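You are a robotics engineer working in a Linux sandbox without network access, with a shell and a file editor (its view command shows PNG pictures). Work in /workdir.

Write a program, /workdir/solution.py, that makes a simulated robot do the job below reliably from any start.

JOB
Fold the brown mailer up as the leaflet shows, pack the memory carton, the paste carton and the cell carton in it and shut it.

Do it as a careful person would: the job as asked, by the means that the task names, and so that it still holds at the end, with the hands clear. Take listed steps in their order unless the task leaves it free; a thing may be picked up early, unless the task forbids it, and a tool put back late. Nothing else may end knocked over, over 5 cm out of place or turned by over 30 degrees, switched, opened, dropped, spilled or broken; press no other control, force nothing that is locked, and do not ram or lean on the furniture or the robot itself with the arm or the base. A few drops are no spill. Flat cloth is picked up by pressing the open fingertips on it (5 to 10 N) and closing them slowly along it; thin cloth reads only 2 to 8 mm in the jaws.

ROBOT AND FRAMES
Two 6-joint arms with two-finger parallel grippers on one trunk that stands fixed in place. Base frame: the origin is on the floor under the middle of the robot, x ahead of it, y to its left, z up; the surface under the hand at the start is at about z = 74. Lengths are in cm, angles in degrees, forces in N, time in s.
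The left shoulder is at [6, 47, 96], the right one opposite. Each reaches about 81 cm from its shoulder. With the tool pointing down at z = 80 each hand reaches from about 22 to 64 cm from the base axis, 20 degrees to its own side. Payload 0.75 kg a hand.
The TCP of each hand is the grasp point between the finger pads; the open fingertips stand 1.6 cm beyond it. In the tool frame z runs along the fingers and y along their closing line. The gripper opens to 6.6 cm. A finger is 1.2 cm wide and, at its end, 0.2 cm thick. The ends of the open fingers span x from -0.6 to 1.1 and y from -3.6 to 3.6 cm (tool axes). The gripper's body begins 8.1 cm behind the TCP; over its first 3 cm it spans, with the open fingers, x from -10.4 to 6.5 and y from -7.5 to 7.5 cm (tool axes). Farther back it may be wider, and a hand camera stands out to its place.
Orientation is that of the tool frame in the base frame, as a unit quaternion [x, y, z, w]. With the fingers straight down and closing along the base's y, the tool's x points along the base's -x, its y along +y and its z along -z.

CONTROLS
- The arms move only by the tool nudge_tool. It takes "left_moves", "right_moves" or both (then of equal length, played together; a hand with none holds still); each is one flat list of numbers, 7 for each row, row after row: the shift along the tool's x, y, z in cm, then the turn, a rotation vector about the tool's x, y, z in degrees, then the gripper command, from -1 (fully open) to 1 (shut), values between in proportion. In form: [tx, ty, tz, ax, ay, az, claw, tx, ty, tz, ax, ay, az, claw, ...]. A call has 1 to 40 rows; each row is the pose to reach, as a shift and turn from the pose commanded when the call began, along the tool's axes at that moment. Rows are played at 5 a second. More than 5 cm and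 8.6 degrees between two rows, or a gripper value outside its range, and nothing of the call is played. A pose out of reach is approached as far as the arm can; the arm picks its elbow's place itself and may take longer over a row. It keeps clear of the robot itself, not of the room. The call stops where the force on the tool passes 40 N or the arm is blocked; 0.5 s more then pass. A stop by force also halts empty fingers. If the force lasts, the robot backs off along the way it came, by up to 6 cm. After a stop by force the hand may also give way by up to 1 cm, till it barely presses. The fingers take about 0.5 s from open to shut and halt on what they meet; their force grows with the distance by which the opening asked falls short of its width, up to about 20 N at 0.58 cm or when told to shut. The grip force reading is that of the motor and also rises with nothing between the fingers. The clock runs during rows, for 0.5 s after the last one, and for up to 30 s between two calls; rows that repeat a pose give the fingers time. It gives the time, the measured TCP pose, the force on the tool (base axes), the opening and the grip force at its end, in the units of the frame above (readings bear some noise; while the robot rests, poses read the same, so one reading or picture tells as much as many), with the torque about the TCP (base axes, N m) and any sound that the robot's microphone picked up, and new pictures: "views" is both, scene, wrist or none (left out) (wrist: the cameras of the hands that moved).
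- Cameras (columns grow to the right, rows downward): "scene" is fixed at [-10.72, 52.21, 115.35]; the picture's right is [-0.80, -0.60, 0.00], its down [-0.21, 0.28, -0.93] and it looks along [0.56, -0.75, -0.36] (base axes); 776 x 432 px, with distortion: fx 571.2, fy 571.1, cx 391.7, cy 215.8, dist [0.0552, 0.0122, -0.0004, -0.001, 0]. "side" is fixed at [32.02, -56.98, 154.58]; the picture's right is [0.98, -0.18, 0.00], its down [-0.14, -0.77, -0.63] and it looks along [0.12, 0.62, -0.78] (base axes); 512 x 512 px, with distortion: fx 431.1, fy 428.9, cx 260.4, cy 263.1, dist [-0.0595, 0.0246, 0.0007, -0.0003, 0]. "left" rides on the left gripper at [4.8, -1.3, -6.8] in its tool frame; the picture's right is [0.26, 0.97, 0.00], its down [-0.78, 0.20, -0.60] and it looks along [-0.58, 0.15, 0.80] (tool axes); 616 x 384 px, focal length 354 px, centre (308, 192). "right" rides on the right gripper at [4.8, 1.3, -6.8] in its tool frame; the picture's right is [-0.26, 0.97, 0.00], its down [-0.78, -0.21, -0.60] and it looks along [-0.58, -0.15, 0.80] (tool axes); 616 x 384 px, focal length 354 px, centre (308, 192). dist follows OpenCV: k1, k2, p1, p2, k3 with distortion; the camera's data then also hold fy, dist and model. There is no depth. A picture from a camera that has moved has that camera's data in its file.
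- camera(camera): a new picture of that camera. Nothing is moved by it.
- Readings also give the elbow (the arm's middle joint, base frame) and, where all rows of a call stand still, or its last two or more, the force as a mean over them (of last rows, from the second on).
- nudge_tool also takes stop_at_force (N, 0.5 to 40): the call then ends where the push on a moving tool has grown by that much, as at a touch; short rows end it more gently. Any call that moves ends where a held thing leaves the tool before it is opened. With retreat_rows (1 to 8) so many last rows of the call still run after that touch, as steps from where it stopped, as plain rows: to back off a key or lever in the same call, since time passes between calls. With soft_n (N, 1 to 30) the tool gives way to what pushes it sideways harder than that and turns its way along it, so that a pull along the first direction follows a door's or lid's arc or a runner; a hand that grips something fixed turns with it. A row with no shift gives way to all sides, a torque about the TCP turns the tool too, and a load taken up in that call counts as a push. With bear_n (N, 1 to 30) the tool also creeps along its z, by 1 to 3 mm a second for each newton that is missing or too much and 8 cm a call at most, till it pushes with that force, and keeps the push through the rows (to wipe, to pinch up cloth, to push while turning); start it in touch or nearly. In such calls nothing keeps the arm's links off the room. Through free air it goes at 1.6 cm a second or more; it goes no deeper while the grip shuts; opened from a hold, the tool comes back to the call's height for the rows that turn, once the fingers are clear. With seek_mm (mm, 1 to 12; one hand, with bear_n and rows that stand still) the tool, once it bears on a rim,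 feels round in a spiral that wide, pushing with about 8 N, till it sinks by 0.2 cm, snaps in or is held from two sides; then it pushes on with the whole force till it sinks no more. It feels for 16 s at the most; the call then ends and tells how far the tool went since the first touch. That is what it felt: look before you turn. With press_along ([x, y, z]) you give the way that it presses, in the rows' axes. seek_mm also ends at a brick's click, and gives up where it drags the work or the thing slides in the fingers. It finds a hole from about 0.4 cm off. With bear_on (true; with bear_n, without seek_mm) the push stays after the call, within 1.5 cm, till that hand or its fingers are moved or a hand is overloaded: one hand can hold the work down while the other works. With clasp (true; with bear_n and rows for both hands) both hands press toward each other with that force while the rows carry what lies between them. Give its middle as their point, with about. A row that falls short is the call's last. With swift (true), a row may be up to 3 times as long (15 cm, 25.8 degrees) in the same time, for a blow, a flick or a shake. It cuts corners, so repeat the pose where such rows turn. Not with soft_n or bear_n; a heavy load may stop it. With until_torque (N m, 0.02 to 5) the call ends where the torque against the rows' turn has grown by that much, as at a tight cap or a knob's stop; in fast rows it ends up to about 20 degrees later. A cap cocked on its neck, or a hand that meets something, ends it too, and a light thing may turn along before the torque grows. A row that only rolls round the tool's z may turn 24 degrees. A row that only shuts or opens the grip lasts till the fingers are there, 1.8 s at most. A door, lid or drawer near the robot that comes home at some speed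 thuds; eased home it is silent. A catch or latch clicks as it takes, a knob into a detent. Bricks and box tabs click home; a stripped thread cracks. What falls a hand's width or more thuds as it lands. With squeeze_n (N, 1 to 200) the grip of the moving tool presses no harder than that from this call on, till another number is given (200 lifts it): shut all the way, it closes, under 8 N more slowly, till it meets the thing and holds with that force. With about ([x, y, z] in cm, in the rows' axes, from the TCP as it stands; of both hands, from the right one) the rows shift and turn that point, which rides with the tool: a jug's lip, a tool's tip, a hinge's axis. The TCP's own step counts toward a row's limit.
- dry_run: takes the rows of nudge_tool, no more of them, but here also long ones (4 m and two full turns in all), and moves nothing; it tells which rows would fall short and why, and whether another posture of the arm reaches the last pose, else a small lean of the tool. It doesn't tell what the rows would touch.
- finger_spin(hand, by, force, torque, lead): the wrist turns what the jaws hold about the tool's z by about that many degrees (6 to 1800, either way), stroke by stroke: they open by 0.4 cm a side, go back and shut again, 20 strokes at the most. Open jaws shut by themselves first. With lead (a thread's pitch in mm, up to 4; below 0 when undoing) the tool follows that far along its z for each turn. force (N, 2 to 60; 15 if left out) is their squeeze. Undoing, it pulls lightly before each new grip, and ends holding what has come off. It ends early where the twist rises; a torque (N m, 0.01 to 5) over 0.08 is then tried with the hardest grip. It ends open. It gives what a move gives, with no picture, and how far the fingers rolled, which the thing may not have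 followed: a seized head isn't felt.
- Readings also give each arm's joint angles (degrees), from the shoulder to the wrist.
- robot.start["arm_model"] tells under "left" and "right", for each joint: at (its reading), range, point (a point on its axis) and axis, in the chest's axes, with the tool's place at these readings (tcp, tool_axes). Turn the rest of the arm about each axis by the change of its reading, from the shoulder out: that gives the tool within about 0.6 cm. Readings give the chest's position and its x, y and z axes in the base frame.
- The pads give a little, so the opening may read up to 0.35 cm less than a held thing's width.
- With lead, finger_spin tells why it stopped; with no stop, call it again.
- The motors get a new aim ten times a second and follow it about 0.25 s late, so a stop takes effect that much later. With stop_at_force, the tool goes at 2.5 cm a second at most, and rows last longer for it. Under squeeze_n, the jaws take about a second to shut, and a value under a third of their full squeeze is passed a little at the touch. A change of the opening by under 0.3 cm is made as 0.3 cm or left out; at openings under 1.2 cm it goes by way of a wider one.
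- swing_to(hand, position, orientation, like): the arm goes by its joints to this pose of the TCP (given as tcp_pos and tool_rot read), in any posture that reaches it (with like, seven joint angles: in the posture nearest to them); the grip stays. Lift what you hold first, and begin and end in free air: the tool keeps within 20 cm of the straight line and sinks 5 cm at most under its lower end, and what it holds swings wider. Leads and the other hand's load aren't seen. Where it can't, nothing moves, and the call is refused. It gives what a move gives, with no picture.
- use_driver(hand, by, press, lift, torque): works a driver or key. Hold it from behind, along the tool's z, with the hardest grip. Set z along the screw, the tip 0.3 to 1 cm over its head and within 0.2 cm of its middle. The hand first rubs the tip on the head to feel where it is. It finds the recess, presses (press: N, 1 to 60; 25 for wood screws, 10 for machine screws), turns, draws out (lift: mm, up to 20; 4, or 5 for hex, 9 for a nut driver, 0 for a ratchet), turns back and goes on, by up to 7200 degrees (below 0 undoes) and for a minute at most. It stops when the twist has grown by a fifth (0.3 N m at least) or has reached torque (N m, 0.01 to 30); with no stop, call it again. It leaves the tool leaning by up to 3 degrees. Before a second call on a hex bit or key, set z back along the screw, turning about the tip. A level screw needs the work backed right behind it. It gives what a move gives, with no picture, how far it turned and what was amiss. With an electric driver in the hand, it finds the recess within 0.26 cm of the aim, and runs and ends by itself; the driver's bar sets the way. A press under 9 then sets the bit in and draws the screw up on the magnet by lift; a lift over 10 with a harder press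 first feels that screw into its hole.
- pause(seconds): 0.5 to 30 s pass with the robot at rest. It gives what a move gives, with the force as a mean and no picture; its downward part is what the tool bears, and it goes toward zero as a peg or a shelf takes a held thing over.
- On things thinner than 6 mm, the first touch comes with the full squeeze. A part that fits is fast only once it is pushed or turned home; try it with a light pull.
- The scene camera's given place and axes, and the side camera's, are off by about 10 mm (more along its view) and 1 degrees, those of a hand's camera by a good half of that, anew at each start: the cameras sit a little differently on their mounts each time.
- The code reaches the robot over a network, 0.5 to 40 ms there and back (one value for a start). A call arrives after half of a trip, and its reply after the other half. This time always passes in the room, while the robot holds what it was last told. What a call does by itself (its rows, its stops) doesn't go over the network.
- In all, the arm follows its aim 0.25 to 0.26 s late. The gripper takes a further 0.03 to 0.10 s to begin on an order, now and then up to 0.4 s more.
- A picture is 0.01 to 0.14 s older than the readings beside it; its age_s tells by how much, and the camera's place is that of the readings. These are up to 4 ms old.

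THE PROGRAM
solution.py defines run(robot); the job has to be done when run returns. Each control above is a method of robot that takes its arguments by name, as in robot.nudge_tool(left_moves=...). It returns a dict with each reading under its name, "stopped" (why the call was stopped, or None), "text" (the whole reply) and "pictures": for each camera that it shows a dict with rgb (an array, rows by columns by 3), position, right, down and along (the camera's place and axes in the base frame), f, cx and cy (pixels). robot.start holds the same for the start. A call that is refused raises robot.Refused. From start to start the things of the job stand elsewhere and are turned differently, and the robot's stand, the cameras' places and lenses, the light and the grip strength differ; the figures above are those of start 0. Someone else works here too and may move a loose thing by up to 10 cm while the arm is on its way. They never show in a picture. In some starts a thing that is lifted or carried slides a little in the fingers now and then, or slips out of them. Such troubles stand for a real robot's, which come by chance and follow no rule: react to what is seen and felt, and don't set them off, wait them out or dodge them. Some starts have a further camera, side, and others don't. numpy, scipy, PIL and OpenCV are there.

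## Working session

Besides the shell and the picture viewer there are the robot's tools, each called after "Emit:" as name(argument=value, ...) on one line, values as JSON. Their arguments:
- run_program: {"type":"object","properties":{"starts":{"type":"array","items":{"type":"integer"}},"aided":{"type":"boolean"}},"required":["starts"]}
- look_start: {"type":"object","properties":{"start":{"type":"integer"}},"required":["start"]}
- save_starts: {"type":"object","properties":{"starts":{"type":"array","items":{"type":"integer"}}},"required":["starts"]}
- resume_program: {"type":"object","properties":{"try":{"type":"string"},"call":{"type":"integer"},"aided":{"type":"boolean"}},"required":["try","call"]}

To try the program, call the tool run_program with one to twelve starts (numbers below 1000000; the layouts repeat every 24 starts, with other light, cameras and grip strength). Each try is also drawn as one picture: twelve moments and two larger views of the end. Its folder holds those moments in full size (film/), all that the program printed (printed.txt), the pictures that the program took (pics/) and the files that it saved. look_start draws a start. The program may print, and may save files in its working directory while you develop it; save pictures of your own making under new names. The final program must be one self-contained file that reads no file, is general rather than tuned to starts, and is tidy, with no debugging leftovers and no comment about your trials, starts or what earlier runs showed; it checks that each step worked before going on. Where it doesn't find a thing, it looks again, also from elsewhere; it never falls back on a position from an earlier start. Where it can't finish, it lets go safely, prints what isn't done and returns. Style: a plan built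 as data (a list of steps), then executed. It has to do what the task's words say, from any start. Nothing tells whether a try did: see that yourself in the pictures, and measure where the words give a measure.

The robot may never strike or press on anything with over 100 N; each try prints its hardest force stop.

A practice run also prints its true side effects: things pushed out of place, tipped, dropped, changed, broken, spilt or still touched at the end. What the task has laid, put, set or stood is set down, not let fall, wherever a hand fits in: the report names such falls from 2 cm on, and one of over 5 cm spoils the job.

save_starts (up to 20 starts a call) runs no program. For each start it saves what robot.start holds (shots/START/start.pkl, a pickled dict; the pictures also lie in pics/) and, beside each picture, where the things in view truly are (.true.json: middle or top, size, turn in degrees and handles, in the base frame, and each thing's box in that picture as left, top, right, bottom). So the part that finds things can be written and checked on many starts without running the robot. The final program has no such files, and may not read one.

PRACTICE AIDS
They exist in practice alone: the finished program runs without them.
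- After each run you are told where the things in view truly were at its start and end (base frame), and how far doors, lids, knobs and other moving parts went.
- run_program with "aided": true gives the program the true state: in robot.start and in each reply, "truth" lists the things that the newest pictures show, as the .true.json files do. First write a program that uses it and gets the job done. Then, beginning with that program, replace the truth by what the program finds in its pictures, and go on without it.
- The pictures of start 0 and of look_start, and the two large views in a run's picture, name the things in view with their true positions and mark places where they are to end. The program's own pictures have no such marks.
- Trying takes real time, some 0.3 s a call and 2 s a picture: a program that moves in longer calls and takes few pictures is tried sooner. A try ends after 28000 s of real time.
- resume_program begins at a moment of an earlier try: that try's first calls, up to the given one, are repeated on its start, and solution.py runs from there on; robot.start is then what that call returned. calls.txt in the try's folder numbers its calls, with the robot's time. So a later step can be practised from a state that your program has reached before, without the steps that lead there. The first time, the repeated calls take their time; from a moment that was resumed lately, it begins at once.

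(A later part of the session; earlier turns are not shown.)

```bash
cd /workdir; cat dev/ops.py
```

```text
def sub(F,p,ang=0,m=1):
    "local frame at p, turned by ang, x mirrored if m<0"
    G=Fr(F.o,0);G.o=F.o+F.M@vec(*p);G.M=F.M@rot_z(ang)@np.diag([m,1,1]);G.s=F.s*m;return G
def here(b,s=1): return Fr(*b.pose(),s)
def scoop(b,h,G,L,top=44,approach=True,m=.6):
    "G: origin at hinge, +Y outward"
    y=min(L+m-6.6,-.1)
    S=lambda a,w,z=0,F=0,shut=False:G((0,y,.3+z),aim(90,a,180),w,-1,(0,0,-F),shut)
    if approach: b.swing(**{h:S(-3,6.6,6)})
    b.move(**{h:S(-3,6.6,1.5)});b.move(step=.3,dwell=2,**{h:[S(-3,6.6,.6),S(-3,6.6,F=8)]})
    b.move(dwell=6,squeeze=5,**{h:S(-3,L-y,F=8,shut=True)});w0=b[h].width
    try: b.move(turn=7.5,**{h:S(top,L-y,F=8,shut=True)})
    except Stopped as e: print(e)
    b.say(f'scoop w0={w0}',h)
    g=b[h].goal.by_finger(-G.s);g=replace(g,width=6.6,shut=False)
    b.move(squeeze=200,**{h:[g.raised(1),g.raised(1),g.raised(4)]});b.say('rest')
def pinch(b,h,G,L,a0,t=20):
    E=lambda a:vec(0,L*cos(a),.15+L*sin(a));R=aim(-90,t,180);d=(E(a0)[2]-.25)/cos(t);d=min(d,2.)
    P=lambda a,w,shut=False,out=0,up=0:G(E(a)+R[:,2]*d+vec(0,out,up),R,w,1,shut=shut)
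    wa=lambda a:d*np.tan(np.radians(max(90-t-a,0)))+.3;w0=min(wa(a0)+2.6,6.6)
    b.move(dwell=1,**{h:P(a0,w0,out=2.2,up=3)});b.move(step=.7,**{h:[P(a0,w0,out=1.5,up=.6),P(a0,w0,out=1.3)]})
    b.move(dwell=4,squeeze=12,**{h:P(a0,wa(a0),True)});b.say('pinch',h)
    b.move(step=.8,**{h:[P(a,wa(a),True) for a in (20,25,30,35,40,50,60,70) if a>a0]})
    g=G((0,0,.15+L-d),aim(0,0,180),.3,shut=True);b.move(squeeze=200,dwell=1,**{h:g});b.say('up',h);return d
def hold(b,h,G,p,R,F=9):
    b.move(**{h:G((p[0],p[1],2.),R)});b.move(step=.4,dwell=1,**{h:[G((p[0],p[1],.8),R),G((p[0],p[1],.35),R,push=(0,0,-F))]})
def unhold(b,h,up=3): b.move(**{h:[b[h].goal.raised(.7),b[h].goal.raised(up)]})
def steer(b,target,F=9,span=11,centre=(1.5,0)):
    o,th=b.pose();o2,th2=vec(*target[:2],74),target[2];dth=wrap(th2-th);c=vec(*centre,0)
    pts={h:c+rot_z(-th-dth/2)@vec(0,SIDES[h]*span,0) for h in SIDES}
    def at(h,u): return o+(o2-o)*u+rot_z(th+dth*u)@pts[h]+vec(0,0,.35)
    R={h:aim(-SIDES[h]*70,25,180) for h in SIDES}
    H=lambda h,u,z=0,f=0,d=0:Hand(at(h,u)+vec(0,0,z),R[h],push=vec(0,0,-f)+d*unit(at(h,u+.01)-at(h,u)))
    b.swing(**{h:H(h,0,6) for h in SIDES});b.move(**{h:H(h,0,1.5) for h in SIDES})
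    b.move(step=.4,dwell=1,**{h:[H(h,0,.5),H(h,0,0,F)] for h in SIDES})
    b.move(step=1.,dwell=1,**{h:[H(h,u,0,F,F*.5) for u in np.linspace(0,1,6)] for h in SIDES})
    b.assume(*target);b.say('steer','left','right')
    b.move(**{h:[H(h,1,0,F),H(h,1,.7),H(h,1,6)] for h in SIDES});b.say('up')
def turned(g,p,v):
    R=rot(v);return replace(g,tip=p+R@(g.tip-p),axes=R@g.axes)
def take(b,h,G,L,a0,t=40,w=2.4):
    "pinch a flap standing at a0; ends with the flap at 90-t"
    E=lambda a:vec(0,L*cos(a),.15+L*sin(a));R=aim(-90,t,180);d=min((E(a0)[2]-.2)/cos(t),2.)
    P=lambda a,w,shut=False,out=0,up=0:G(E(a)+R[:,2]*d+vec(0,out,up),R,w,1,shut=shut)
    wa=lambda a:d*np.tan(np.radians(max(90-t-a,0)))+.3;w0=min(wa(a0)+w,6.6)
    b.move(dwell=1,**{h:P(a0,w0,out=2.2,up=3)});b.move(step=.7,**{h:[P(a0,w0,out=2.2,up=.3),P(a0,w0,out=1.5),P(a0,w0)]})
    b.move(step=.8,**{h:[P(a,w0) for a in (20,25,30,35,40,50,60,70) if a0<a<=90-t-15]});b.say('under',h)
    a=90-t;g=G((0,(L-d-.5)*cos(a),.15+(L-d-.5)*sin(a)),R,.3,shut=True)
    b.move(step=.8,**{h:replace(g,width=2,shut=False)});b.move(squeeze=200,dwell=3,**{h:g});b.say('pinch',h)
def ride(g,F,G):
    "pose g carried along from frame F to G"
    R=G.M@F.M.T;return replace(g,tip=G.o+R@(g.tip-F.o),axes=R@g.axes)
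def at(x,y,th,s=1): return Fr(vec(x,y,74),th,s)
def blend(a,c,u,s=1): return at(*(vec(*a)*(1-u)+vec(*c)*u),s)
def pose3(b): o,th=b.pose();return (o[0],o[1],th)
def forkpose(F,a,r,y,w,t=60,z=0,az=-90,cam=0): return F((5.15+r*cos(a),y,.15+r*sin(a)+z),aim(az,t,cam+az+90)@rot_z(a),w)
def look(b,label,*cams):
    for c in cams: b.cam(c)
    b.say(label,'left','right')
def facing(z,n):
    "tool axes with z along z and y as near to n as may be"
    y=unit(n-z*(n@z));return np.column_stack([np.cross(y,z),y,z])
def padpose(F,a,r,y,w,t=65,z=0,az=-90,lid=0,off=0,f=0):
    c=a+lid;n=vec(-sin(c),0,cos(c));return F(vec(5.15+6.3*cos(a)+(r-6.3)*cos(c),y,.15+6.3*sin(a)+(r-6.3)*sin(c)+z)-(.15+off)*n,facing(aim(az,t,0)[:,2],n),w,-1,n*f)
def backwall(b,p1,p2,r=18.,y=3.5):
    F=at(*p1);FR=at(*p1,-1);g=b['right'].goal;tip=lambda h:turned(h.raised(.5),F.o+F.M@vec(-11,0,0),F.M@vec(0,-10,0))
    b.swing(left=padpose(F,0,r,11.5,5,az=-75).raised(9));b.move(right=tip(g),left=tip(padpose(F,0,r,11.5,5,z=-2,az=-75)))
    b.move(step=2,left=[tip(padpose(F,0,r,y,5,z=-2,az=-75))]);b.say('fork','left')
    b.move(step=1,left=padpose(F,11,r,y,5,az=-75),right=g.raised(-.3));o=replace(g,width=2.5,shut=False)
    b.move(right=[o,o,o.backed(3),o.backed(3).raised(3)]);b.say('let go','left');FR=here(b,-1)
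    R=aim(-90,40,180);b.move(right=FR((0,14.2,6),R));hold(b,'right',FR,(0,14.2),R,16);look(b,'hold','right')
    F=here(b);FR=here(b,-1)
    P=lambda a,f=1.3:padpose(F,a,r+1.2*a/140,y,5,az=np.interp(a,[10,70],[-75,-90]),f=f)
    for A in(range(20,61,10),range(70,111,10)): b.move(left=[P(a) for a in A]);look(b,str(A[-1]),'right')
    b.move(left=[P(a,(a-60)/40) for a in (100,90,80,70,60)]);look(b,'back','right')
    drag(b,p2)
def drag(b,p2):
    p1=pose3(b);F=at(*p1);U=np.linspace(0,1,6);d=unit(vec(*p2)-vec(*p1))*vec(7,7,0);g=b['right'].goal;l=b['left'].goal
    b.move(step=1.2,left=[ride(l,F,blend(p1,p2,u)) for u in U]+[ride(l,F,at(*p2))],right=[replace(ride(g,F,blend(p1,p2,u)),push=g.push+d) for u in U]+[replace(ride(g,F,at(*p2)),push=g.push)]);b.assume(*p2);look(b,'dragged','right')
def backwall2(b,r=18.,y=3.5):
    F=here(b);P=lambda a,f=1.3:padpose(F,a,r+1.2*a/140,y,5,65,az=np.interp(a,[70,110,150],[-70,-90,-110]),f=f)
    for A in(range(70,131,10),(140,149)): b.move(left=[P(a) for a in A]);look(b,str(A[-1]),'left','right')
    b.move(left=[P(a,(a-85)/60) for a in range(140,79,-10)]+[P(75,0)]);look(b,'75','right','scene')
def frontwall(b,y=6.5):
    F=here(b);g=b['right'].goal;b.move(right=[g.raised(.7),g.raised(1).backed(4),g.raised(9).backed(4)])
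    l=b['left'].goal;l=replace(l,width=.3).by_finger(0);b.move(dwell=2,squeeze=10,left=replace(l,shut=True));l=b['left'].goal
    R=aim(5,42,-85);S=lambda a,r=4.7,f=0,x=0,z=0:F((-5.15-r*cos(a)-x,y,.25+r*sin(a)+z),R,3.5,1,f*vec(sin(a),0,cos(a)))
    b.swing(right=S(0,x=3,z=7));b.move(left=turned(l,F.o+F.M@vec(5.15,0,0),F.M@vec(0,20,0)),right=S(0,x=3,z=.7));look(b,'tipped','right','scene')
    b.move(step=1,right=S(0,4.2));b.move(left=turned(l,F.o+F.M@vec(5.15,0,0),F.M@vec(0,6,0)));o=replace(b['left'].goal,shut=False,width=4)
    b.move(squeeze=200,left=[o,o,o.backed(9)]);look(b,'left off','right');F=here(b)
    RL=aim(-90,40,180);b.swing(left=F((-1,14.2,6),RL));hold(b,'left',F,(-1,14.2),RL,16);look(b,'hold','left');F=here(b)
    for A in((20,35,50,65),(80,95,110,125),(135,145),(155,)): b.move(right=[S(a,f=5) for a in A]);look(b,str(A[-1]),'left')
    b.move(right=[S(a,f=(a-75)/15) for a in (140,125,110,95,80)]+[S(70,x=1)]);look(b,'rest','left','scene')
    b.move(right=[S(a,f=(a-70)/15) for a in (80,95,110,125,140,155)]+[S(165,f=12),S(175,f=14)],dwell=2);look(b,'hard','left');b.wait(15);look(b,'hard2','left')
    b.move(right=[S(a,f=(a-75)/15) for a in (165,155,140,125,110,95,80)]+[S(70,x=1)]);look(b,'rest2','left','scene');b.wait(20);look(b,'rest3','left','right')
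def scoop2(b,h,name,x,L,lean=0,top=44,y=-.4):
    G=crease(mailer(b),name,x)
    S=lambda a,w,z=0,F=0,shut=False:G((0,y,.3+z),aim(90,a,180) if not lean else rot_x(a)@rot_y(-lean)@aim(90,0,180),w,-1,(0,0,-F),shut)
    b.swing(**{h:S(-3,6.6,6)})
    b.move(**{h:S(-3,6.6,1.5)});b.move(step=.3,dwell=2,**{h:[S(-3,6.6,.6),S(-3,6.6,F=8)]})
    b.move(dwell=6,squeeze=5,**{h:S(-3,L-y,F=8,shut=True)});w0=b[h].width
    try: b.move(turn=7.5,**{h:S(top,L-y,F=8,shut=True)})
    except Stopped as e: print(e)
    b.say(f'scoop w0={w0}',h)
    g=b[h].goal.by_finger(-G.s);g=replace(g,width=6.6,shut=False)
    b.move(squeeze=200,**{h:[g.raised(1),g.raised(1),g.raised(6)]});b.cam(h);b.say('rest')
def earlift(b,h,ear,wall,x,pre,a0=16,t=40,L=4.55,top=65):
    m=mailer(b);G=crease(m,ear,x);e=90-t
    def R(u=1): return aim(-90,t,180)@rot_y(pre*u)
    E=lambda a:vec(0,L*cos(a),.15+L*sin(a));z=aim(-90,t,180)[:,2];d=(E(a0)[2]-.3)/cos(t)
    P=lambda a,w,out=0,up=0,d=d:G(E(a)+z*d+vec(0,out,up),R(),w,1)
    b.swing(**{h:P(a0,3.3,2.2,6)});b.move(**{h:P(a0,3.3,2.2,1.5)});b.move(step=.7,**{h:[P(a0,3.3,2.2,.3),P(a0,3.3,1.2),P(a0,3.3,-.3)]+[P(a,3.3) for a in(25,35)]});b.say('under',h)
    g=lambda a,w=.3,shut=True,f=0:(lambda k:replace(k,push=m.folded({wall:a}).frame(wall)[0][:,2]*f))(crease(m.folded({wall:a}),ear,x)((0,1.9*cos(e),.15+1.9*sin(e)),R(),w,shut=shut))
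    b.move(step=.8,**{h:g(0,2,False)});b.move(squeeze=200,dwell=3,**{h:g(0)});b.say('pinch',h)
    b.move(dwell=1,**{h:[g(a,f=4) for a in np.linspace(7,top,9)]});b.say('lifted',h)
    a=.57*(top-14);b.move(**{h:[g(u,f=4*(u-a)/(top-a)) for u in np.linspace(top,a,6)]});o=g(a,2.5,False)
    b.move(**{h:[o,o,o.backed(4),o.backed(4).raised(5)]});b.cam(h);b.say('rest')
def park(b,h):
    g=b[h].goal;b.swing(**{h:Hand(vec(37,SIDES[h]*27-7,90),aim(-SIDES[h]*90,15,180),g.width)})
def backsweep(b,r=18.,y=3.5,top=149):
    m=mailer(b);F=here(b,-1);a0=m.folds['back wall']
    P=lambda a,f=0,y=y,off=0:padpose(F,a,r+1.2*a/140,y,5,65,az=np.interp(a,[30,90,150],[-70,-85,-110]),f=f,off=off)
    b.swing(right=P(a0,0,12,2).raised(4));b.move(right=[P(a0,0,11,2),P(a0,0,y,2),P(a0+8)]);b.say('fork','right')
    b.move(right=[P(a,min(1.3,(a-a0)/30)) for a in np.linspace(a0+15,top,12)]);look(b,'over','right')
    b.move(right=[P(a,max(0,(a-85)/60)) for a in np.linspace(top-9,74,8)]+[P(74,off=2),P(74,0,12,2)]);look(b,'rest','right')
def frontpose(F,a,y=5,f=0,off=0,t=22,cam=180):
    p=vec(-5.15-6.22*cos(a)-.45,y,.15+6.22*sin(a)-1.3) if a<=90 else vec(-5.15-4.9*cos(a)-.45*sin(a),y,.15+4.9*sin(a)-.35*cos(a))
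    return F(p+vec(-off,0,0),aim(0,t,cam),push=f*vec(sin(a),0,cos(a)))
def frontsweep(b,top=143):
    m=mailer(b);F=here(b);a0=m.folds['front wall'];S=lambda *a,**k:frontpose(F,*a,**k)
    b.swing(right=S(a0,off=1).raised(7));b.move(right=S(a0,off=1))
    b.move(right=[S(a,f=min(4,(a-a0)/9)) for a in np.linspace(a0,top,12)],dwell=1);look(b,'over','left')
    b.move(right=[S(a,f=(a-75)/17) for a in (130,115,100,85)]+[S(72,off=1)]);look(b,'rest','left')
    b.move(right=[S(a,f=(a-75)/17) for a in (85,100,115,130,143)]+[S(155,f=9),S(168,f=14)],dwell=3);look(b,'hard','left')
    b.move(right=[S(155,f=5)]+[S(a,f=(a-75)/17) for a in (143,130,115,100,85)]+[S(72,off=1)]);look(b,'rest','left');b.wait(20);look(b,'later','left','scene')
def earpose(F,end,a,r=3.,z=2.8,t=48,f=0,cam=180,cx=5.8,off=.55):
    return F((end*(cx-r*sin(a)+off*cos(a)),8.5+r*cos(a)+.3*sin(a),z),aim(-90,t,cam),push=f*vec(-end*cos(a),-sin(a),0))
def earfold(b,h,end,top=145):
    F=here(b,SIDES[h]);S=lambda a,**k:earpose(F,end,a,**k)
    b.swing(**{h:S(0,r=8,off=3).raised(4)});b.move(**{h:[S(0,r=7,off=2.5),S(0,off=2.2)]})
    b.move(step=1.2,**{h:[S(a,f=1.5) for a in(0,20,40,60)]});look(b,'60',OTHER[h])
    b.move(step=1.2,dwell=2,**{h:[S(a,f=1.5) for a in np.linspace(75,top,6)]});look(b,'over',OTHER[h],h)
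    b.move(step=1.2,**{h:[S(a) for a in(125,105,85,65)]+[S(65).backed(4)]});look(b,'rest',h)
def chain(al,ph,s,out=0):
    "point s along the inner wall, out = off its outer face; (Y,z)"
    d=lambda a:vec(cos(a),sin(a));ps=al+ph
    return vec(8.82,.15)+6.31*d(al)+.69*d(al+ph/2)+s*d(ps)+(.15+out)*d(ps-90)
def rollpose(F,al,ph,x=-1.5,lean=18,f=2.5,w=None,t=None,shut=False,s=4.4):
    ps=al+ph;t=np.interp(ps,[20,110,200,250],[40,20,14,0]) if t is None else t
    R=rot_y(-lean*np.interp(ps,[20,90],[0,1]))@aim(-90,t,180)
    if ps<110-t: p=chain(al,ph,5.98)+vec(-1.5*sin(t),-1.5*cos(t))+vec(.8*cos(t),-.8*sin(t))
    else: p=chain(al,ph,s,.26*max(sin(ps),0))
    if w is None: w=np.interp(ps,[125,175,195,225,270],[0,6.6,6.6,4.8,1.3])
    return F((x,p[0],max(p[1],.3)),R,w,-1,f*vec(0,-sin(ps),cos(ps)),shut)
def roll(b,h,a0=18):
    F=here(b,SIDES[h]);S=lambda *a,**k:rollpose(F,*a,**k);o=OTHER[h]
    g=S(0,a0,f=0);out=F.M@vec(0,1,0);b.swing(**{h:g.moved(out*2).raised(5)});b.move(**{h:[g.moved(out*2),g]})
    b.move(step=1.5,**{h:[S(al,a0+al/9,f=1) for al in(10,25,40,55,70,82,92)]});look(b,'up',o,h)
    b.move(step=1.5,**{h:[S(92,ph) for ph in(45,60,75,90)]});look(b,'level',o,h)
    b.move(step=1,**{h:[S(91,ph) for ph in(105,120,135)]});look(b,'225',o)
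    b.move(step=1,**{h:[S(90,ph) for ph in(150,165,175)]});look(b,'265',o)
    b.move(dwell=4,**{h:S(90,180,f=0,w=1,shut=True)});look(b,'squeezed',o,'scene')
    g=replace(b[h].goal.by_finger(0),shut=False,width=3);b.move(**{h:[g,g,g.backed(7)]});look(b,'rest',o,h)
def upright(b,h,end,y=5,top=95):
    F=here(b,SIDES[h])
    if end<0: S=lambda a,**k:frontpose(here(b),a,y=SIDES[h]*y,**k);b.swing(**{h:S(65,off=1).raised(5)});b.move(**{h:[S(65,off=1),S(70),S(80,f=1),S(top,f=2)]},dwell=5);b.move(**{h:[S(80),S(65,off=1),S(65,off=1).raised(5)]})
def edgelift(b,h,x=-2.5,t=20,top=55,N=4,down=2):
    G=crease(mailer(b),h+' inner wall',x);L=5.98;R=aim(-90,t,180)
    S=lambda y,z,F=(0,0,0):G((0,y,z),R,3,1,F)
    b.swing(**{h:S(L+1.2,6)});b.move(**{h:S(L+1.2,1.5)});b.move(step=.4,dwell=1,**{h:[S(L+1.2,.6),S(L+1.1,.1,(0,0,-down))]})
    b.move(step=.3,dwell=1,**{h:[S(L+1,.1,(0,-1.5,-down)),S(L,.1,(0,-1.5,-down)),S(L,.1,(0,-N,-down))]});b.say('touch',h)
    arc=lambda a,n:S(L*cos(a),.1+L*sin(a),(0,-n*cos(a),-n*sin(a)*.5))
    b.move(dwell=5,**{h:[arc(a,N) for a in (2,7,13,19,*np.arange(25,top+1,7.5))]});b.say('top',h)
    b.move(**{h:[S(L*cos(top)+1,L*sin(top)),S(L+2.5,L*sin(top)-.5)]});b.say('rest')
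def backpose(F,a,f=0,y=None,off=0,w=4.):
    r=np.interp(a,[30,100,125],[18,18.6,12.5]) if f>=0 else 12.5;y=np.interp(a,[60,100],[4,5.7]) if y is None else y
    return padpose(F,a,r,y,w,65,az=np.interp(a,[30,90,150],[-70,-90,-100]),f=abs(f),off=off)
def backsweep(b,top=147):
    m=mailer(b);F=here(b,-1);a0=m.folds['back wall'];P=lambda *a,**k:backpose(F,*a,**k)
    b.swing(right=P(a0,0,12,2).raised(4));b.move(right=[P(a0,0,11,2),P(a0,0,4,2),P(a0+8)])
    b.move(step=2,right=[P(a,min(1.3+max(a-100,0)/30,(a-a0)/30)) for a in np.linspace(a0+15,top,14)]);b.wait(10);look(b,'over','left','right')
    b.move(right=[P(a,-max(.01,(a-85)/30),5.7) for a in np.linspace(top-9,84,8)]+[P(84,-.01,5.7,2),P(84,-.01,16,2)]);look(b,'rest','right')
def frontsweep(b,top=143,y=0):
    m=mailer(b);F=here(b);a0=m.folds['front wall'];S=lambda *a,**k:frontpose(F,*a,y=y,**k)
    b.swing(right=S(a0,off=1).raised(7));b.move(right=S(a0,off=1))
    b.move(right=[S(a,f=min(4,(a-a0)/9)) for a in np.linspace(a0,top,12)]);b.wait(10);look(b,'over','left')
    b.move(right=[S(a,f=(a-85)/17) for a in (130,115,100,85)]+[S(78,off=1),S(78,off=1).raised(5)]);look(b,'rest','right')
def floorhold(b,h,x=-.7,y=4,t=38,f=14):
    F=here(b,SIDES[h]);R=aim(-90,t,0);b.swing(**{h:F((x,y,.3),R).backed(12).raised(4)});b.move(**{h:F((x,y,2),R).backed(4)});hold(b,h,F,(x,y),R,f)
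< truncated 20 characters >0,y=4.5,t=36,f=14):
    F=here(b,SIDES[h]);R=aim(-78,t,12);b.swing(**{h:F((x,y,14),R)});b.move(**{h:F((x,y,2),R)});hold(b,h,F,(x,y),R,f)
def wallpose(F,y=3,z=4.2,t=40,w=.3,shut=True,f=0,x=0): return F((-5.15+x,y,z),aim(-90,t,90),w,push=(0,0,-f),shut=shut)
def wallpinch(b,h,f=8):
    m=mailer(b);F=here(b,SIDES[h]);x=-5*cos(m.folds['front wall']);g=wallpose(F,w=4,shut=False,x=x)
    b.swing(**{h:g.raised(9)});b.move(**{h:[g.raised(3),g]});b.move(**{h:[wallpose(F,w=2.5,shut=False,x=x/2),wallpose(F,w=1.5,shut=False)]});b.move(dwell=3,**{h:wallpose(F)});b.move(dwell=1,**{h:wallpose(F,f=f)});b.say('wallpinch',h)
def unpinch(b,h):
    g=replace(b[h].goal,push=np.zeros(3));o=replace(g,shut=False,width=3.5);b.move(**{h:[g,o,o,o.backed(3).raised(2),o.backed(5).raised(7)]})
def earpose(F,end,a,r=3.,t=50,f=0,cam=180,cx=5.5,off=.55):
    az=-90+(np.interp(a,[40,120],[0,18]) if end>0 else 0);z=np.interp(a,[60,120],[2.6,1.9])
    return F((end*(cx-r*sin(a)+off*cos(a)),8.5+r*cos(a)+.3*sin(a),z),aim(az,t,az+270),push=f*vec(-end*cos(a),-sin(a),0))
def earfold(b,h,end,top=135):
    F=here(b,SIDES[h]);S=lambda a,**k:earpose(F,end,a,**k)
    b.swing(**{h:S(0,r=8,off=2.5).raised(4)});b.move(**{h:[S(0,r=7,off=2.2),S(0,off=1.8)]})
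    b.move(step=1.2,dwell=20,**{h:[S(a,f=1.5) for a in (0,20,40,60,*np.linspace(75,top,5))]});look(b,'over',h)
    b.move(step=1.2,**{h:[S(a) for a in(120,105,85,65)]+[S(65).backed(6)]});b.cam(h);b.say('rest')
def upright(b,h,top=92):
    m=mailer(b);F=here(b,SIDES[h]);a0=m.folds['back wall']+m.folds['lid']/2;P=lambda a,y,f=0,off=0:padpose(F,a,12.5,y,5.5,65,az=-85,f=f,off=off)
    b.swing(**{h:P(a0,17,0,2.5).raised(2)});b.move(**{h:[P(a0,15,0,2.5),P(a0,6,0,2.5)]});b.move(step=1.5,dwell=10,**{h:[P(a0,6),P(top+m.folds['lid']/2,6,1)]});look(b,'pushed',h)
    b.move(**{h:[P(80,6),P(80,6,0,2),P(80,16,0,2)]});b.cam('scene');b.say('upright')
def earpose(F,end,a,t=58,f=0,cam=180,cx=5.5,off=.55,r=None):
    az=-90+(np.interp(a,[30,110],[0,18]) if end>0 else 0);r=np.interp(a,[30,100],[3.6,3]) if r is None else r
    return F((end*(cx-r*sin(a)+off*cos(a)),8.5+r*cos(a)+.3*sin(a),3.2),aim(az,t,az+270),push=f*vec(-end*cos(a),-sin(a),0))
def earfold(b,h,end,top=135,a0=0):
    m=mailer(b);F=here(b,SIDES[h]);cx=5.3+3.2*cos(m.folds['back wall' if end>0 else 'front wall']);S=lambda a,**k:earpose(F,end,a,cx=cx,**k)
    b.swing(**{h:S(0,r=8,off=2.).raised(4)});b.move(**{h:[S(0,r=7,off=1.8),S(0,off=1.5)]})
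    b.move(step=1.2,dwell=20,**{h:[S(a,f=1.5) for a in (0,20,40,60,*np.linspace(75,top,5))]});look(b,'over',h)
    b.move(step=1.2,**{h:[S(a) for a in(120,105,85,65)]+[S(65).backed(6)]});b.cam(h);b.say('rest')
def backpose(F,a,f=0,y=6.3,off=0,w=None):
    r=np.interp(a,[35,85],[12.3,8.6]);be=np.interp(a,[35,90,140],[20,32,45]);w=np.interp(a,[40,90,130],[6.6,4.5,3]) if w is None else w
    e=vec(cos(a),0,sin(a));n=vec(-sin(a),0,cos(a));u=unit(vec(0,cos(be),0)+sin(be)*e-.07*n)
    return F(vec(5.15,y,.15)+r*e-(.15+off)*n,facing(-u,n),w,-1,n*f)
def backsweep(b,top=143,dwell=15,f=4,rest=84):
    m=mailer(b);F=here(b,-1);a0=m.folds['back wall']+m.folds['lid']/3;P=lambda *a,**k:backpose(F,*a,**k)
    b.swing(right=P(a0,0,16,2.).raised(4));b.move(right=[P(a0,0,15,2.),P(a0,0,6.3,2.),P(a0)]);b.say('fork','right')
    b.move(step=2,right=[P(a,np.interp(a,[a0,a0+25,110,140],[0,2,2.8,f])) for a in np.linspace(a0+8,top,2+int((top-a0)/9))]);b.wait(dwell);look(b,'over','left','right')
    b.move(right=[P(a,max(0,(a-rest)/25)) for a in np.linspace(top-5,rest,2+int((top-rest)/9))]+[P(rest,0,6.3,2),P(rest,0,16,2)]);look(b,'rest','right','scene')
def backpose(F,a,f=0,y=None,off=0,w=4.,low=False):
    r=8.6 if low else np.interp(a,[30,88,114],[18,18.6,8.6]);y=np.interp(a,[60,90],[4,6.2]) if y is None else y
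    return padpose(F,a,r,y,w,np.interp(a,[88,114,143],[65,58,56]),az=np.interp(a,[30,88,114,143],[-70,-92,-82,-80]),f=f,off=off)
def backsweep(b,top=143,dwell=15,f=4,rest=84):
    m=mailer(b);F=here(b,-1);a0=m.folds['back wall'];P=lambda *a,**k:backpose(F,*a,**k)
    b.swing(right=P(a0,0,12,2).raised(4));b.move(right=[P(a0,0,11,2),P(a0,0,4,2),P(a0+8)])
    b.move(step=2,right=[P(a,np.interp(a,[a0,a0+35,90,114,140],[0,1.3,1.3,2.8,f])) for a in np.linspace(a0+15,top,16)]);b.wait(dwell);look(b,'over','left','right')
    Q=lambda *a,**k:P(*a,low=True,**k)
    b.move(right=[Q(a,max(0,(a-rest)/25)) for a in np.linspace(top-5,rest,7)]+[Q(rest,0,6.2,2),Q(rest,0,16,2)]);look(b,'rest','right','scene')
def edgelift(b,h,x=-2.5,t=20,top=85,N=4,down=2):
    F=here(b,SIDES[h]);L=21.8;R=aim(-90,t,180)
    S=lambda y,z,f=(0,0,0):F((x,y,z),R,3,1,f)
    b.swing(**{h:S(L+1.2,6)});b.move(**{h:S(L+1.2,1.5)});b.move(step=.4,dwell=1,**{h:[S(L+1.2,.6),S(L+1.1,.1,(0,0,-down))]})
    b.move(step=.3,dwell=1,**{h:[S(L+1,.1,(0,-1.5,-down)),S(L,.1,(0,-1.5,-down)),S(L,.1,(0,-N,-down))]})
    def arc(a,n):
        r=np.interp(a,[0,3,6,10,15,22,30,60],[12.98,12.96,12.9,12.75,12.5,12.2,12,11.8]);return S(8.82+r*cos(a),.1+r*sin(a),(0,-n*cos(a),-n*sin(a)*.5))
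    b.move(dwell=5,**{h:[arc(a,N) for a in (1,3,6,10,15,22,*np.arange(30,top+1,11))]});look(b,'top',h)
    b.move(**{h:[arc(a,0).moved(F.M@vec(0,(top-a)/12,0)) for a in(top-15,top-30,top-45)]});g=b[h].goal;b.move(**{h:g.raised(4)});look(b,'rest',h)
def chain(A,B,C,s,out=0):
    d=lambda a:vec(cos(a),sin(a));ps=A+B+C
    return vec(8.82,.15)+6.31*d(A)+.69*d(A+B)+s*d(ps)+(.15+out)*d(ps-90)
def rollpose(F,A,B,C,x=-.7,lean=21,f=2.5,w=None,shut=False,out=0):
    ps=A+B+C;t=np.interp(ps,[55,120,200,250],[45,32,14,0]);s=np.interp(ps,[55,140,200,270],[3.2,3.2,4,5.3])
    R=rot_y(-lean*np.interp(ps,[55,150],[0,1]))@aim(-90,t,180)
    p=chain(A,B,C,s,.26*max(sin(ps),0)+out)
    if w is None: w=np.interp(ps,[125,170,195,225,270],[0,6,6,4.8,1.2])
    return F((x,p[0],max(p[1],.3)),R,w,-1,f*vec(0,-sin(ps),cos(ps)),shut)
def roll(b,h):
    m=mailer(b);F=here(b,SIDES[h]);S=lambda *a,**k:rollpose(F,*a,**k);o=OTHER[h];A,B,C=[m.folds[f'{h} {n}'] for n in('outer wall','wall top','inner wall')]
    g=S(A,B,C,f=0,out=1.5);out=F.M@vec(0,1,0);b.swing(**{h:g.moved(out*4).raised(6)});b.move(**{h:[g.moved(out*2).raised(1),g]})
    b.move(step=1.5,**{h:[S(A+(91-A)*u,B+8*u,C+8*u,f=1.5*u) for u in(0,.25,.5,.75,1)]});look(b,'up',h)
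    b.move(step=1.5,**{h:[S(91,k,12) for k in(45,60,75,85)]});look(b,'level',o,h)
    b.move(step=1,**{h:[S(91,90,k) for k in(20,32,45)]});look(b,'225',o)
    b.move(step=1,**{h:[S(90,90,k) for k in(60,75,85)]});look(b,'265',o)
    b.move(dwell=4,**{h:S(90,90,90,f=0,w=1,shut=True)});look(b,'squeezed',o,'scene')
    g=replace(b[h].goal.by_finger(0),shut=False,width=3);b.move(**{h:[g,g,g.backed(7)]});look(b,'rest',o,h)
def lowfork(F,a,f=0,y=6.2,off=0,w=5,r=8.6,be=27):
    e=vec(cos(a),0,sin(a));n=vec(-sin(a),0,cos(a));u=unit(vec(0,cos(be),0)+sin(be)*e-.08*n)
    return F(vec(5.15,y,.15)+r*e-(.15+off)*n,facing(-u,n),w,-1,n*f)
def upright(b,h,top=93):
    m=mailer(b);F=here(b,SIDES[h]);a0=m.folds['back wall']+m.folds['lid']/3;P=lambda *a,**k:lowfork(F,*a,**k)
    b.swing(**{h:P(a0,0,17,2).raised(3)});b.move(**{h:[P(a0,0,15,2),P(a0,0,6.2,2)]});b.move(step=1.5,dwell=15,**{h:[P(a0),P((a0+top)/2,1),P(top,2)]});look(b,'pushed',h)
    b.move(**{h:[P(82),P(82,0,6.2,1.8),P(82,0,16,1.8)]});b.cam('scene');b.say('upright')
def seat(b,h,f=12):
    g=b[h].goal;o=OTHER[h];b.move(dwell=3,squeeze=5,**{h:g});b.move(dwell=3,step=.3,**{h:replace(g,push=vec(0,0,-f))});look(b,'pressed',o);b.move(squeeze=200,dwell=2,**{h:g})
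def letgo(b,h):
    g=replace(b[h].goal.by_finger(0),shut=False,width=3);b.move(**{h:[g,g,g.backed(7),g.backed(7).raised(6)]});look(b,'rest',h)
def reroll(b,h):
    F=here(b,SIDES[h]);S=lambda *a,**k:rollpose(F,*a,**k);o=OTHER[h]
    g=S(91,85,12,f=0,w=6.6).moved(F.M@vec(0,1.6,0));b.swing(**{h:g.raised(7)});b.move(step=1.5,**{h:[g.raised(3),g.moved(vec(0,0,-.3)),S(91,85,12)]});look(b,'level',o,h)
    b.move(step=1,**{h:[S(91,90,k) for k in(20,32,45)]});look(b,'225',o)
    b.move(step=1,**{h:[S(90,90,k) for k in(60,75,85)]});look(b,'265',o)
    b.move(dwell=4,**{h:S(90,90,90,f=0,w=1,shut=True)});look(b,'squeezed',o)
def earfold(b,h,end,top=None):
    top=top or (162 if end>0 else 138)
    m=mailer(b);F=here(b,SIDES[h]);cx=5.3+3.2*cos(m.folds['back wall' if end>0 else 'front wall']);S=lambda a,**k:earpose(F,end,a,cx=cx if end<0 else np.interp(a,[60,130],[cx,6.4]),**k)
    b.swing(**{h:S(0,r=8,off=2.).raised(4)});b.move(**{h:[S(0,r=7,off=1.8),S(0,off=1.5)]})
    b.move(step=1.2,**{h:[S(a,f=2) for a in (0,20,40,60,*np.linspace(75,top,6))]});b.wait(8);look(b,'over',h)
    b.move(step=1.2,**{h:[S(a) for a in(135,120,105,85,65)]+[S(65).backed(6)]});b.cam(h);b.say('rest')
def roll(b,h):
    m=mailer(b);F=here(b,SIDES[h]);S=lambda *a,**k:rollpose(F,*a,**k);o=OTHER[h];A,B,C=[m.folds[f'{h} {n}'] for n in('outer wall','wall top','inner wall')]
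    g=S(A,B,C,f=0,out=1.5);out=F.M@vec(0,1,0);b.swing(**{h:g.moved(out*4).raised(6)});b.move(**{h:[g.moved(out*2).raised(1),g]})
    b.move(step=1.5,**{h:[S(A+(91-A)*u,B+8*u,C+8*u,f=1.5*u) for u in(0,.25,.5,.75,1)]});look(b,'up',h)
    b.move(step=1.5,**{h:[S(91,k,12) for k in(45,60,75,85)]});look(b,'level',h)
    b.move(step=1,**{h:[S(91,90,k) for k in(20,32,45)]});look(b,'225',h)
    b.move(step=1,**{h:[S(90,90,k) for k in(60,75,85)]});look(b,'265',h)
    b.move(dwell=4,**{h:S(90,90,90,f=0,w=1,shut=True)});look(b,'squeezed',h)
def toppress(b,h,f=(8,16,24),x=0):
    F=here(b,SIDES[h]);R=rot_y(-21)@aim(-90,0,180);S=lambda z,f=0:F((x,8.5,z),R,push=(0,0,-f))
    b.move(**{h:[S(12),S(8)]})
    for k in f: b.move(step=.4,dwell=3,**{h:[S(6.7,k)]});look(b,f'top {k}',h)
    b.move(**{h:[S(7.5),S(12)]});look(b,'off',h)
def rollpose(F,A,B,C,x=-.7,lean=21,f=2.5,w=None,shut=False,out=0):
    ps=A+B+C;t=np.interp(ps,[55,120,200,250],[45,32,14,0]);s=np.interp(ps,[55,140,200,235,270],[3.2,3.2,4,4.2,3.8])
    R=rot_y(-lean*np.interp(ps,[55,150],[0,1]))@aim(-90,t,180)
    p=chain(A,B,C,s,.26*max(sin(ps),0)+out)
    if w is None: w=np.interp(ps,[125,170,195,225,270],[0,6,6,4.4,1.2])
    return F((x,p[0],max(p[1],.3)),R,w,-1,f*vec(0,-sin(ps),cos(ps)),shut)
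def seat(b,h,f=16):
    g=b[h].goal;b.move(dwell=3,squeeze=7,**{h:g});b.move(dwell=3,step=.3,**{h:g.moved(vec(0,0,-1.2),push=vec(0,0,-f))});b.say('slid',h);b.cam(h);b.say('')
    o=replace(b[h].goal.by_finger(0),shut=False,width=3,push=np.zeros(3));b.move(squeeze=200,**{h:[o,o,o.backed(7),o.backed(7).raised(4)]});b.cam(h);b.say('let go')
def finish(b,h):
    F=here(b,SIDES[h]);lean=rot_y(-21);S=lambda y,z,t,w,f=0,shut=False:F((-.7,y,z),lean@aim(-90,t,180),w,-1,(0,f,0),shut)
    b.move(step=1,**{h:[S(5.4,2.7,0,4,2),S(6.3,2.1,-6,2.9,3)]});b.move(dwell=3,**{h:S(6.6,2.1,-6,2.4,3,True)});look(b,'jam',h)
    b.move(turn=3,dwell=3,**{h:[S(7.6,2.6,0,1.4,5,True),S(8,3,5,1,5,True)]});look(b,'lifted',h)
    b.move(dwell=1,**{h:S(8,2.6,0,1,0,True)});look(b,'level',h)
def lidpt(L,T,s,off=0):
    e=lambda a:vec(-sin(a),0,cos(a));n=lambda a:vec(cos(a),0,sin(a))
    return vec(5.15,0,6.45)+9.94*e(L)+s*e(L+T)+off*n(L+T)
def tuckpose(F,L,T,cam,s=2,w=.3,shut=True,f=0,slack=0,y=0): return F(lidpt(L,T,s)+vec(0,y,0),aim(0,L+T+slack,cam),w,push=(0,0,-f),shut=shut)
def tuckfold(b,h,top=104,back=-10):
    F=here(b,SIDES[h]);path=lambda cam:[tuckpose(F,back*T/top,T,cam,f=6,slack=min(T,6)) for T in np.linspace(0,top,14)]
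    cam,=b.choose(h,path,(90,-90));S=lambda L,T,**k:tuckpose(F,L,T,cam,**k)
    b.swing(**{h:S(0,0,s=8,w=4,shut=False)});b.move(**{h:S(0,0,w=4,shut=False)});b.move(dwell=3,**{h:S(0,0)});b.move(**{h:path(cam)});b.wait(10);look(b,'tuck','scene',h)
    b.move(**{h:[S(back*(T-60)/44,T,f=6*(T-60)/44,slack=(T-60)/8) for T in(90,75,60)]});o=S(0,60,w=4,shut=False);b.move(**{h:[o,o,o.backed(7)]});look(b,'rest',h)
def toppose(F,z=0,f=0,t=50,x=-1): return F((x,8.25,6.95+z),aim(-90,t,90),6.6,push=(0,0,-f))
def tophold(b,h,f=16):
    F=here(b,SIDES[h]);b.swing(**{h:toppose(F,4).backed(3)});b.move(**{h:toppose(F,1.5)});b.move(step=.4,dwell=1,**{h:[toppose(F,.4),toppose(F,0,f)]});b.say('tophold',h)
def wingpose(F,a,r=4.3,off=.55,f=0,t=75):
    az=-90+np.interp(a,[20,110],[0,20])
    return F((5.15-r*sin(a)+off*cos(a),7.71+r*cos(a)+.4*sin(a),11.6),aim(az,t,az+270),push=f*vec(-cos(a),-sin(a),0))
def wingfold(b,h,top=168):
    F=here(b,SIDES[h]);S=lambda a,**k:wingpose(F,a,**k)
    b.swing(**{h:S(0,r=9,off=2)});b.move(**{h:S(0,off=2)});b.move(step=1.3,**{h:[S(a,f=2.7) for a in np.linspace(0,top,13)]});b.wait(8);look(b,'wing','scene',h)
    b.move(step=1.5,**{h:[S(a) for a in(150,130,110,90,75)]+[S(75).backed(5)]});look(b,'rest',h)
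def cornerpose(F,L,T,cam,s=3.8,lam=None,gap=0,f=0,y=0):
    lam=min(L,35) if lam is None else lam;B=lidpt(L,T,s,.15);n=vec(cos(L),0,sin(L));w=(.15-(B-lidpt(L,T,0))@n)/cos(L-lam)+gap
    R=aim(0,lam,cam);return F(B+vec(0,y,0),R,w,-int(np.sign(R[0,1])),f*-n)
def lidpose(F,L,cam,lam,w=6,u=8,f=0,z=0,y=0):
    R=aim(0,lam,cam);n=vec(cos(L),0,sin(L));return F(lidpt(L,0,u-9.94,.15)+vec(0,y,z),R,w,int(np.sign(R[0,1])),f*-n)
def shut(b,h,T0=60):
    F=here(b,SIDES[h]);o=OTHER[h]
    path=lambda cam:[cornerpose(F,0,T,cam,gap=.5) for T in np.linspace(T0,118,5)]+[cornerpose(F,L,118,cam,f=1.5) for L in(10,20,30,40,48,55)]+[cornerpose(F,65,113,cam,s=3,f=1.5)]
    cam,=b.choose(h,path,(90,-90));P=path(cam)
    b.swing(**{h:P[0].raised(6)});b.move(step=1.2,**{h:[P[0].raised(1)]+P[:5]});look(b,'corner','scene',h)
    b.move(step=1.5,**{h:P[5:7]});look(b,'20','scene');b.move(step=1.5,**{h:P[7:9]});look(b,'40','scene');b.move(step=1.5,**{h:P[9:]});look(b,'65','scene',h)
    b.move(step=1.2,**{h:[lidpose(F,66,cam,35,u=7.7,f=2),lidpose(F,78,cam,25,f=3),lidpose(F,90,cam,15,f=4),lidpose(F,91,cam,15,f=9)]},dwell=5);b.say('pressed',h);look(b,'shut','scene');b.wait(10)
    b.move(**{h:[lidpose(F,90,cam,15,z=z) for z in(0,1,6)]});look(b,'off','scene',h)
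def shut(b,h,T0=60,T=122,L0=25):
    F=here(b,SIDES[h]);C=lambda L,T,cam,**k:cornerpose(F,L,T,cam,lam=max(0,L-L0),**k)
    dn=lambda g,f:replace(g,push=vec(0,0,-f))
    path=lambda cam:[dn(C(0,t,cam,gap=.6),f) for t,f in zip(np.linspace(T0,T-4,5),(0,3,4,5,6))]+[dn(C(L,T-2,cam,gap=.4),6) for L in(8,16,L0)]+[dn(C(L,T,cam,gap=-.2),4) for L in(L0,35,45,52,59,66)]
    cam,=b.choose(h,path,(90,-90));P=path(cam)
    b.swing(**{h:P[0].raised(6)});b.move(step=1.2,**{h:[P[0].raised(1)]+P[:8]});look(b,'corner','scene',h)
    b.move(squeeze=11,dwell=3,**{h:P[8]});look(b,'squeezed',h)
    b.move(step=1.5,**{h:P[9:11]});look(b,'45','scene',h);b.move(step=1.5,**{h:P[11:]});look(b,'66','scene',h)
    g=P[-1];u=9.94-(g.by_finger(-g.finger).tip-F.o-F.M@lidpt(66,0,0,.15)).__matmul__(F.M@vec(sin(66),0,-cos(66)));print('u',u)
    b.move(step=1.2,squeeze=200,**{h:[lidpose(F,68,cam,25,w=g.width+.8,u=u,f=4),lidpose(F,72,cam,8,w=6.6,u=u,f=5)]});look(b,'open','scene')
    b.move(step=1.2,**{h:[lidpose(F,80,cam,8,w=6.6,u=u,f=7),lidpose(F,90,cam,8,w=6.6,u=u,f=12)]},dwell=5);b.say('pressed',h);look(b,'shut','scene');b.wait(10)
    b.move(**{h:[lidpose(F,90,cam,8,w=6.6,u=u,z=z) for z in(0,1,6)]});look(b,'off','scene',h)
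```

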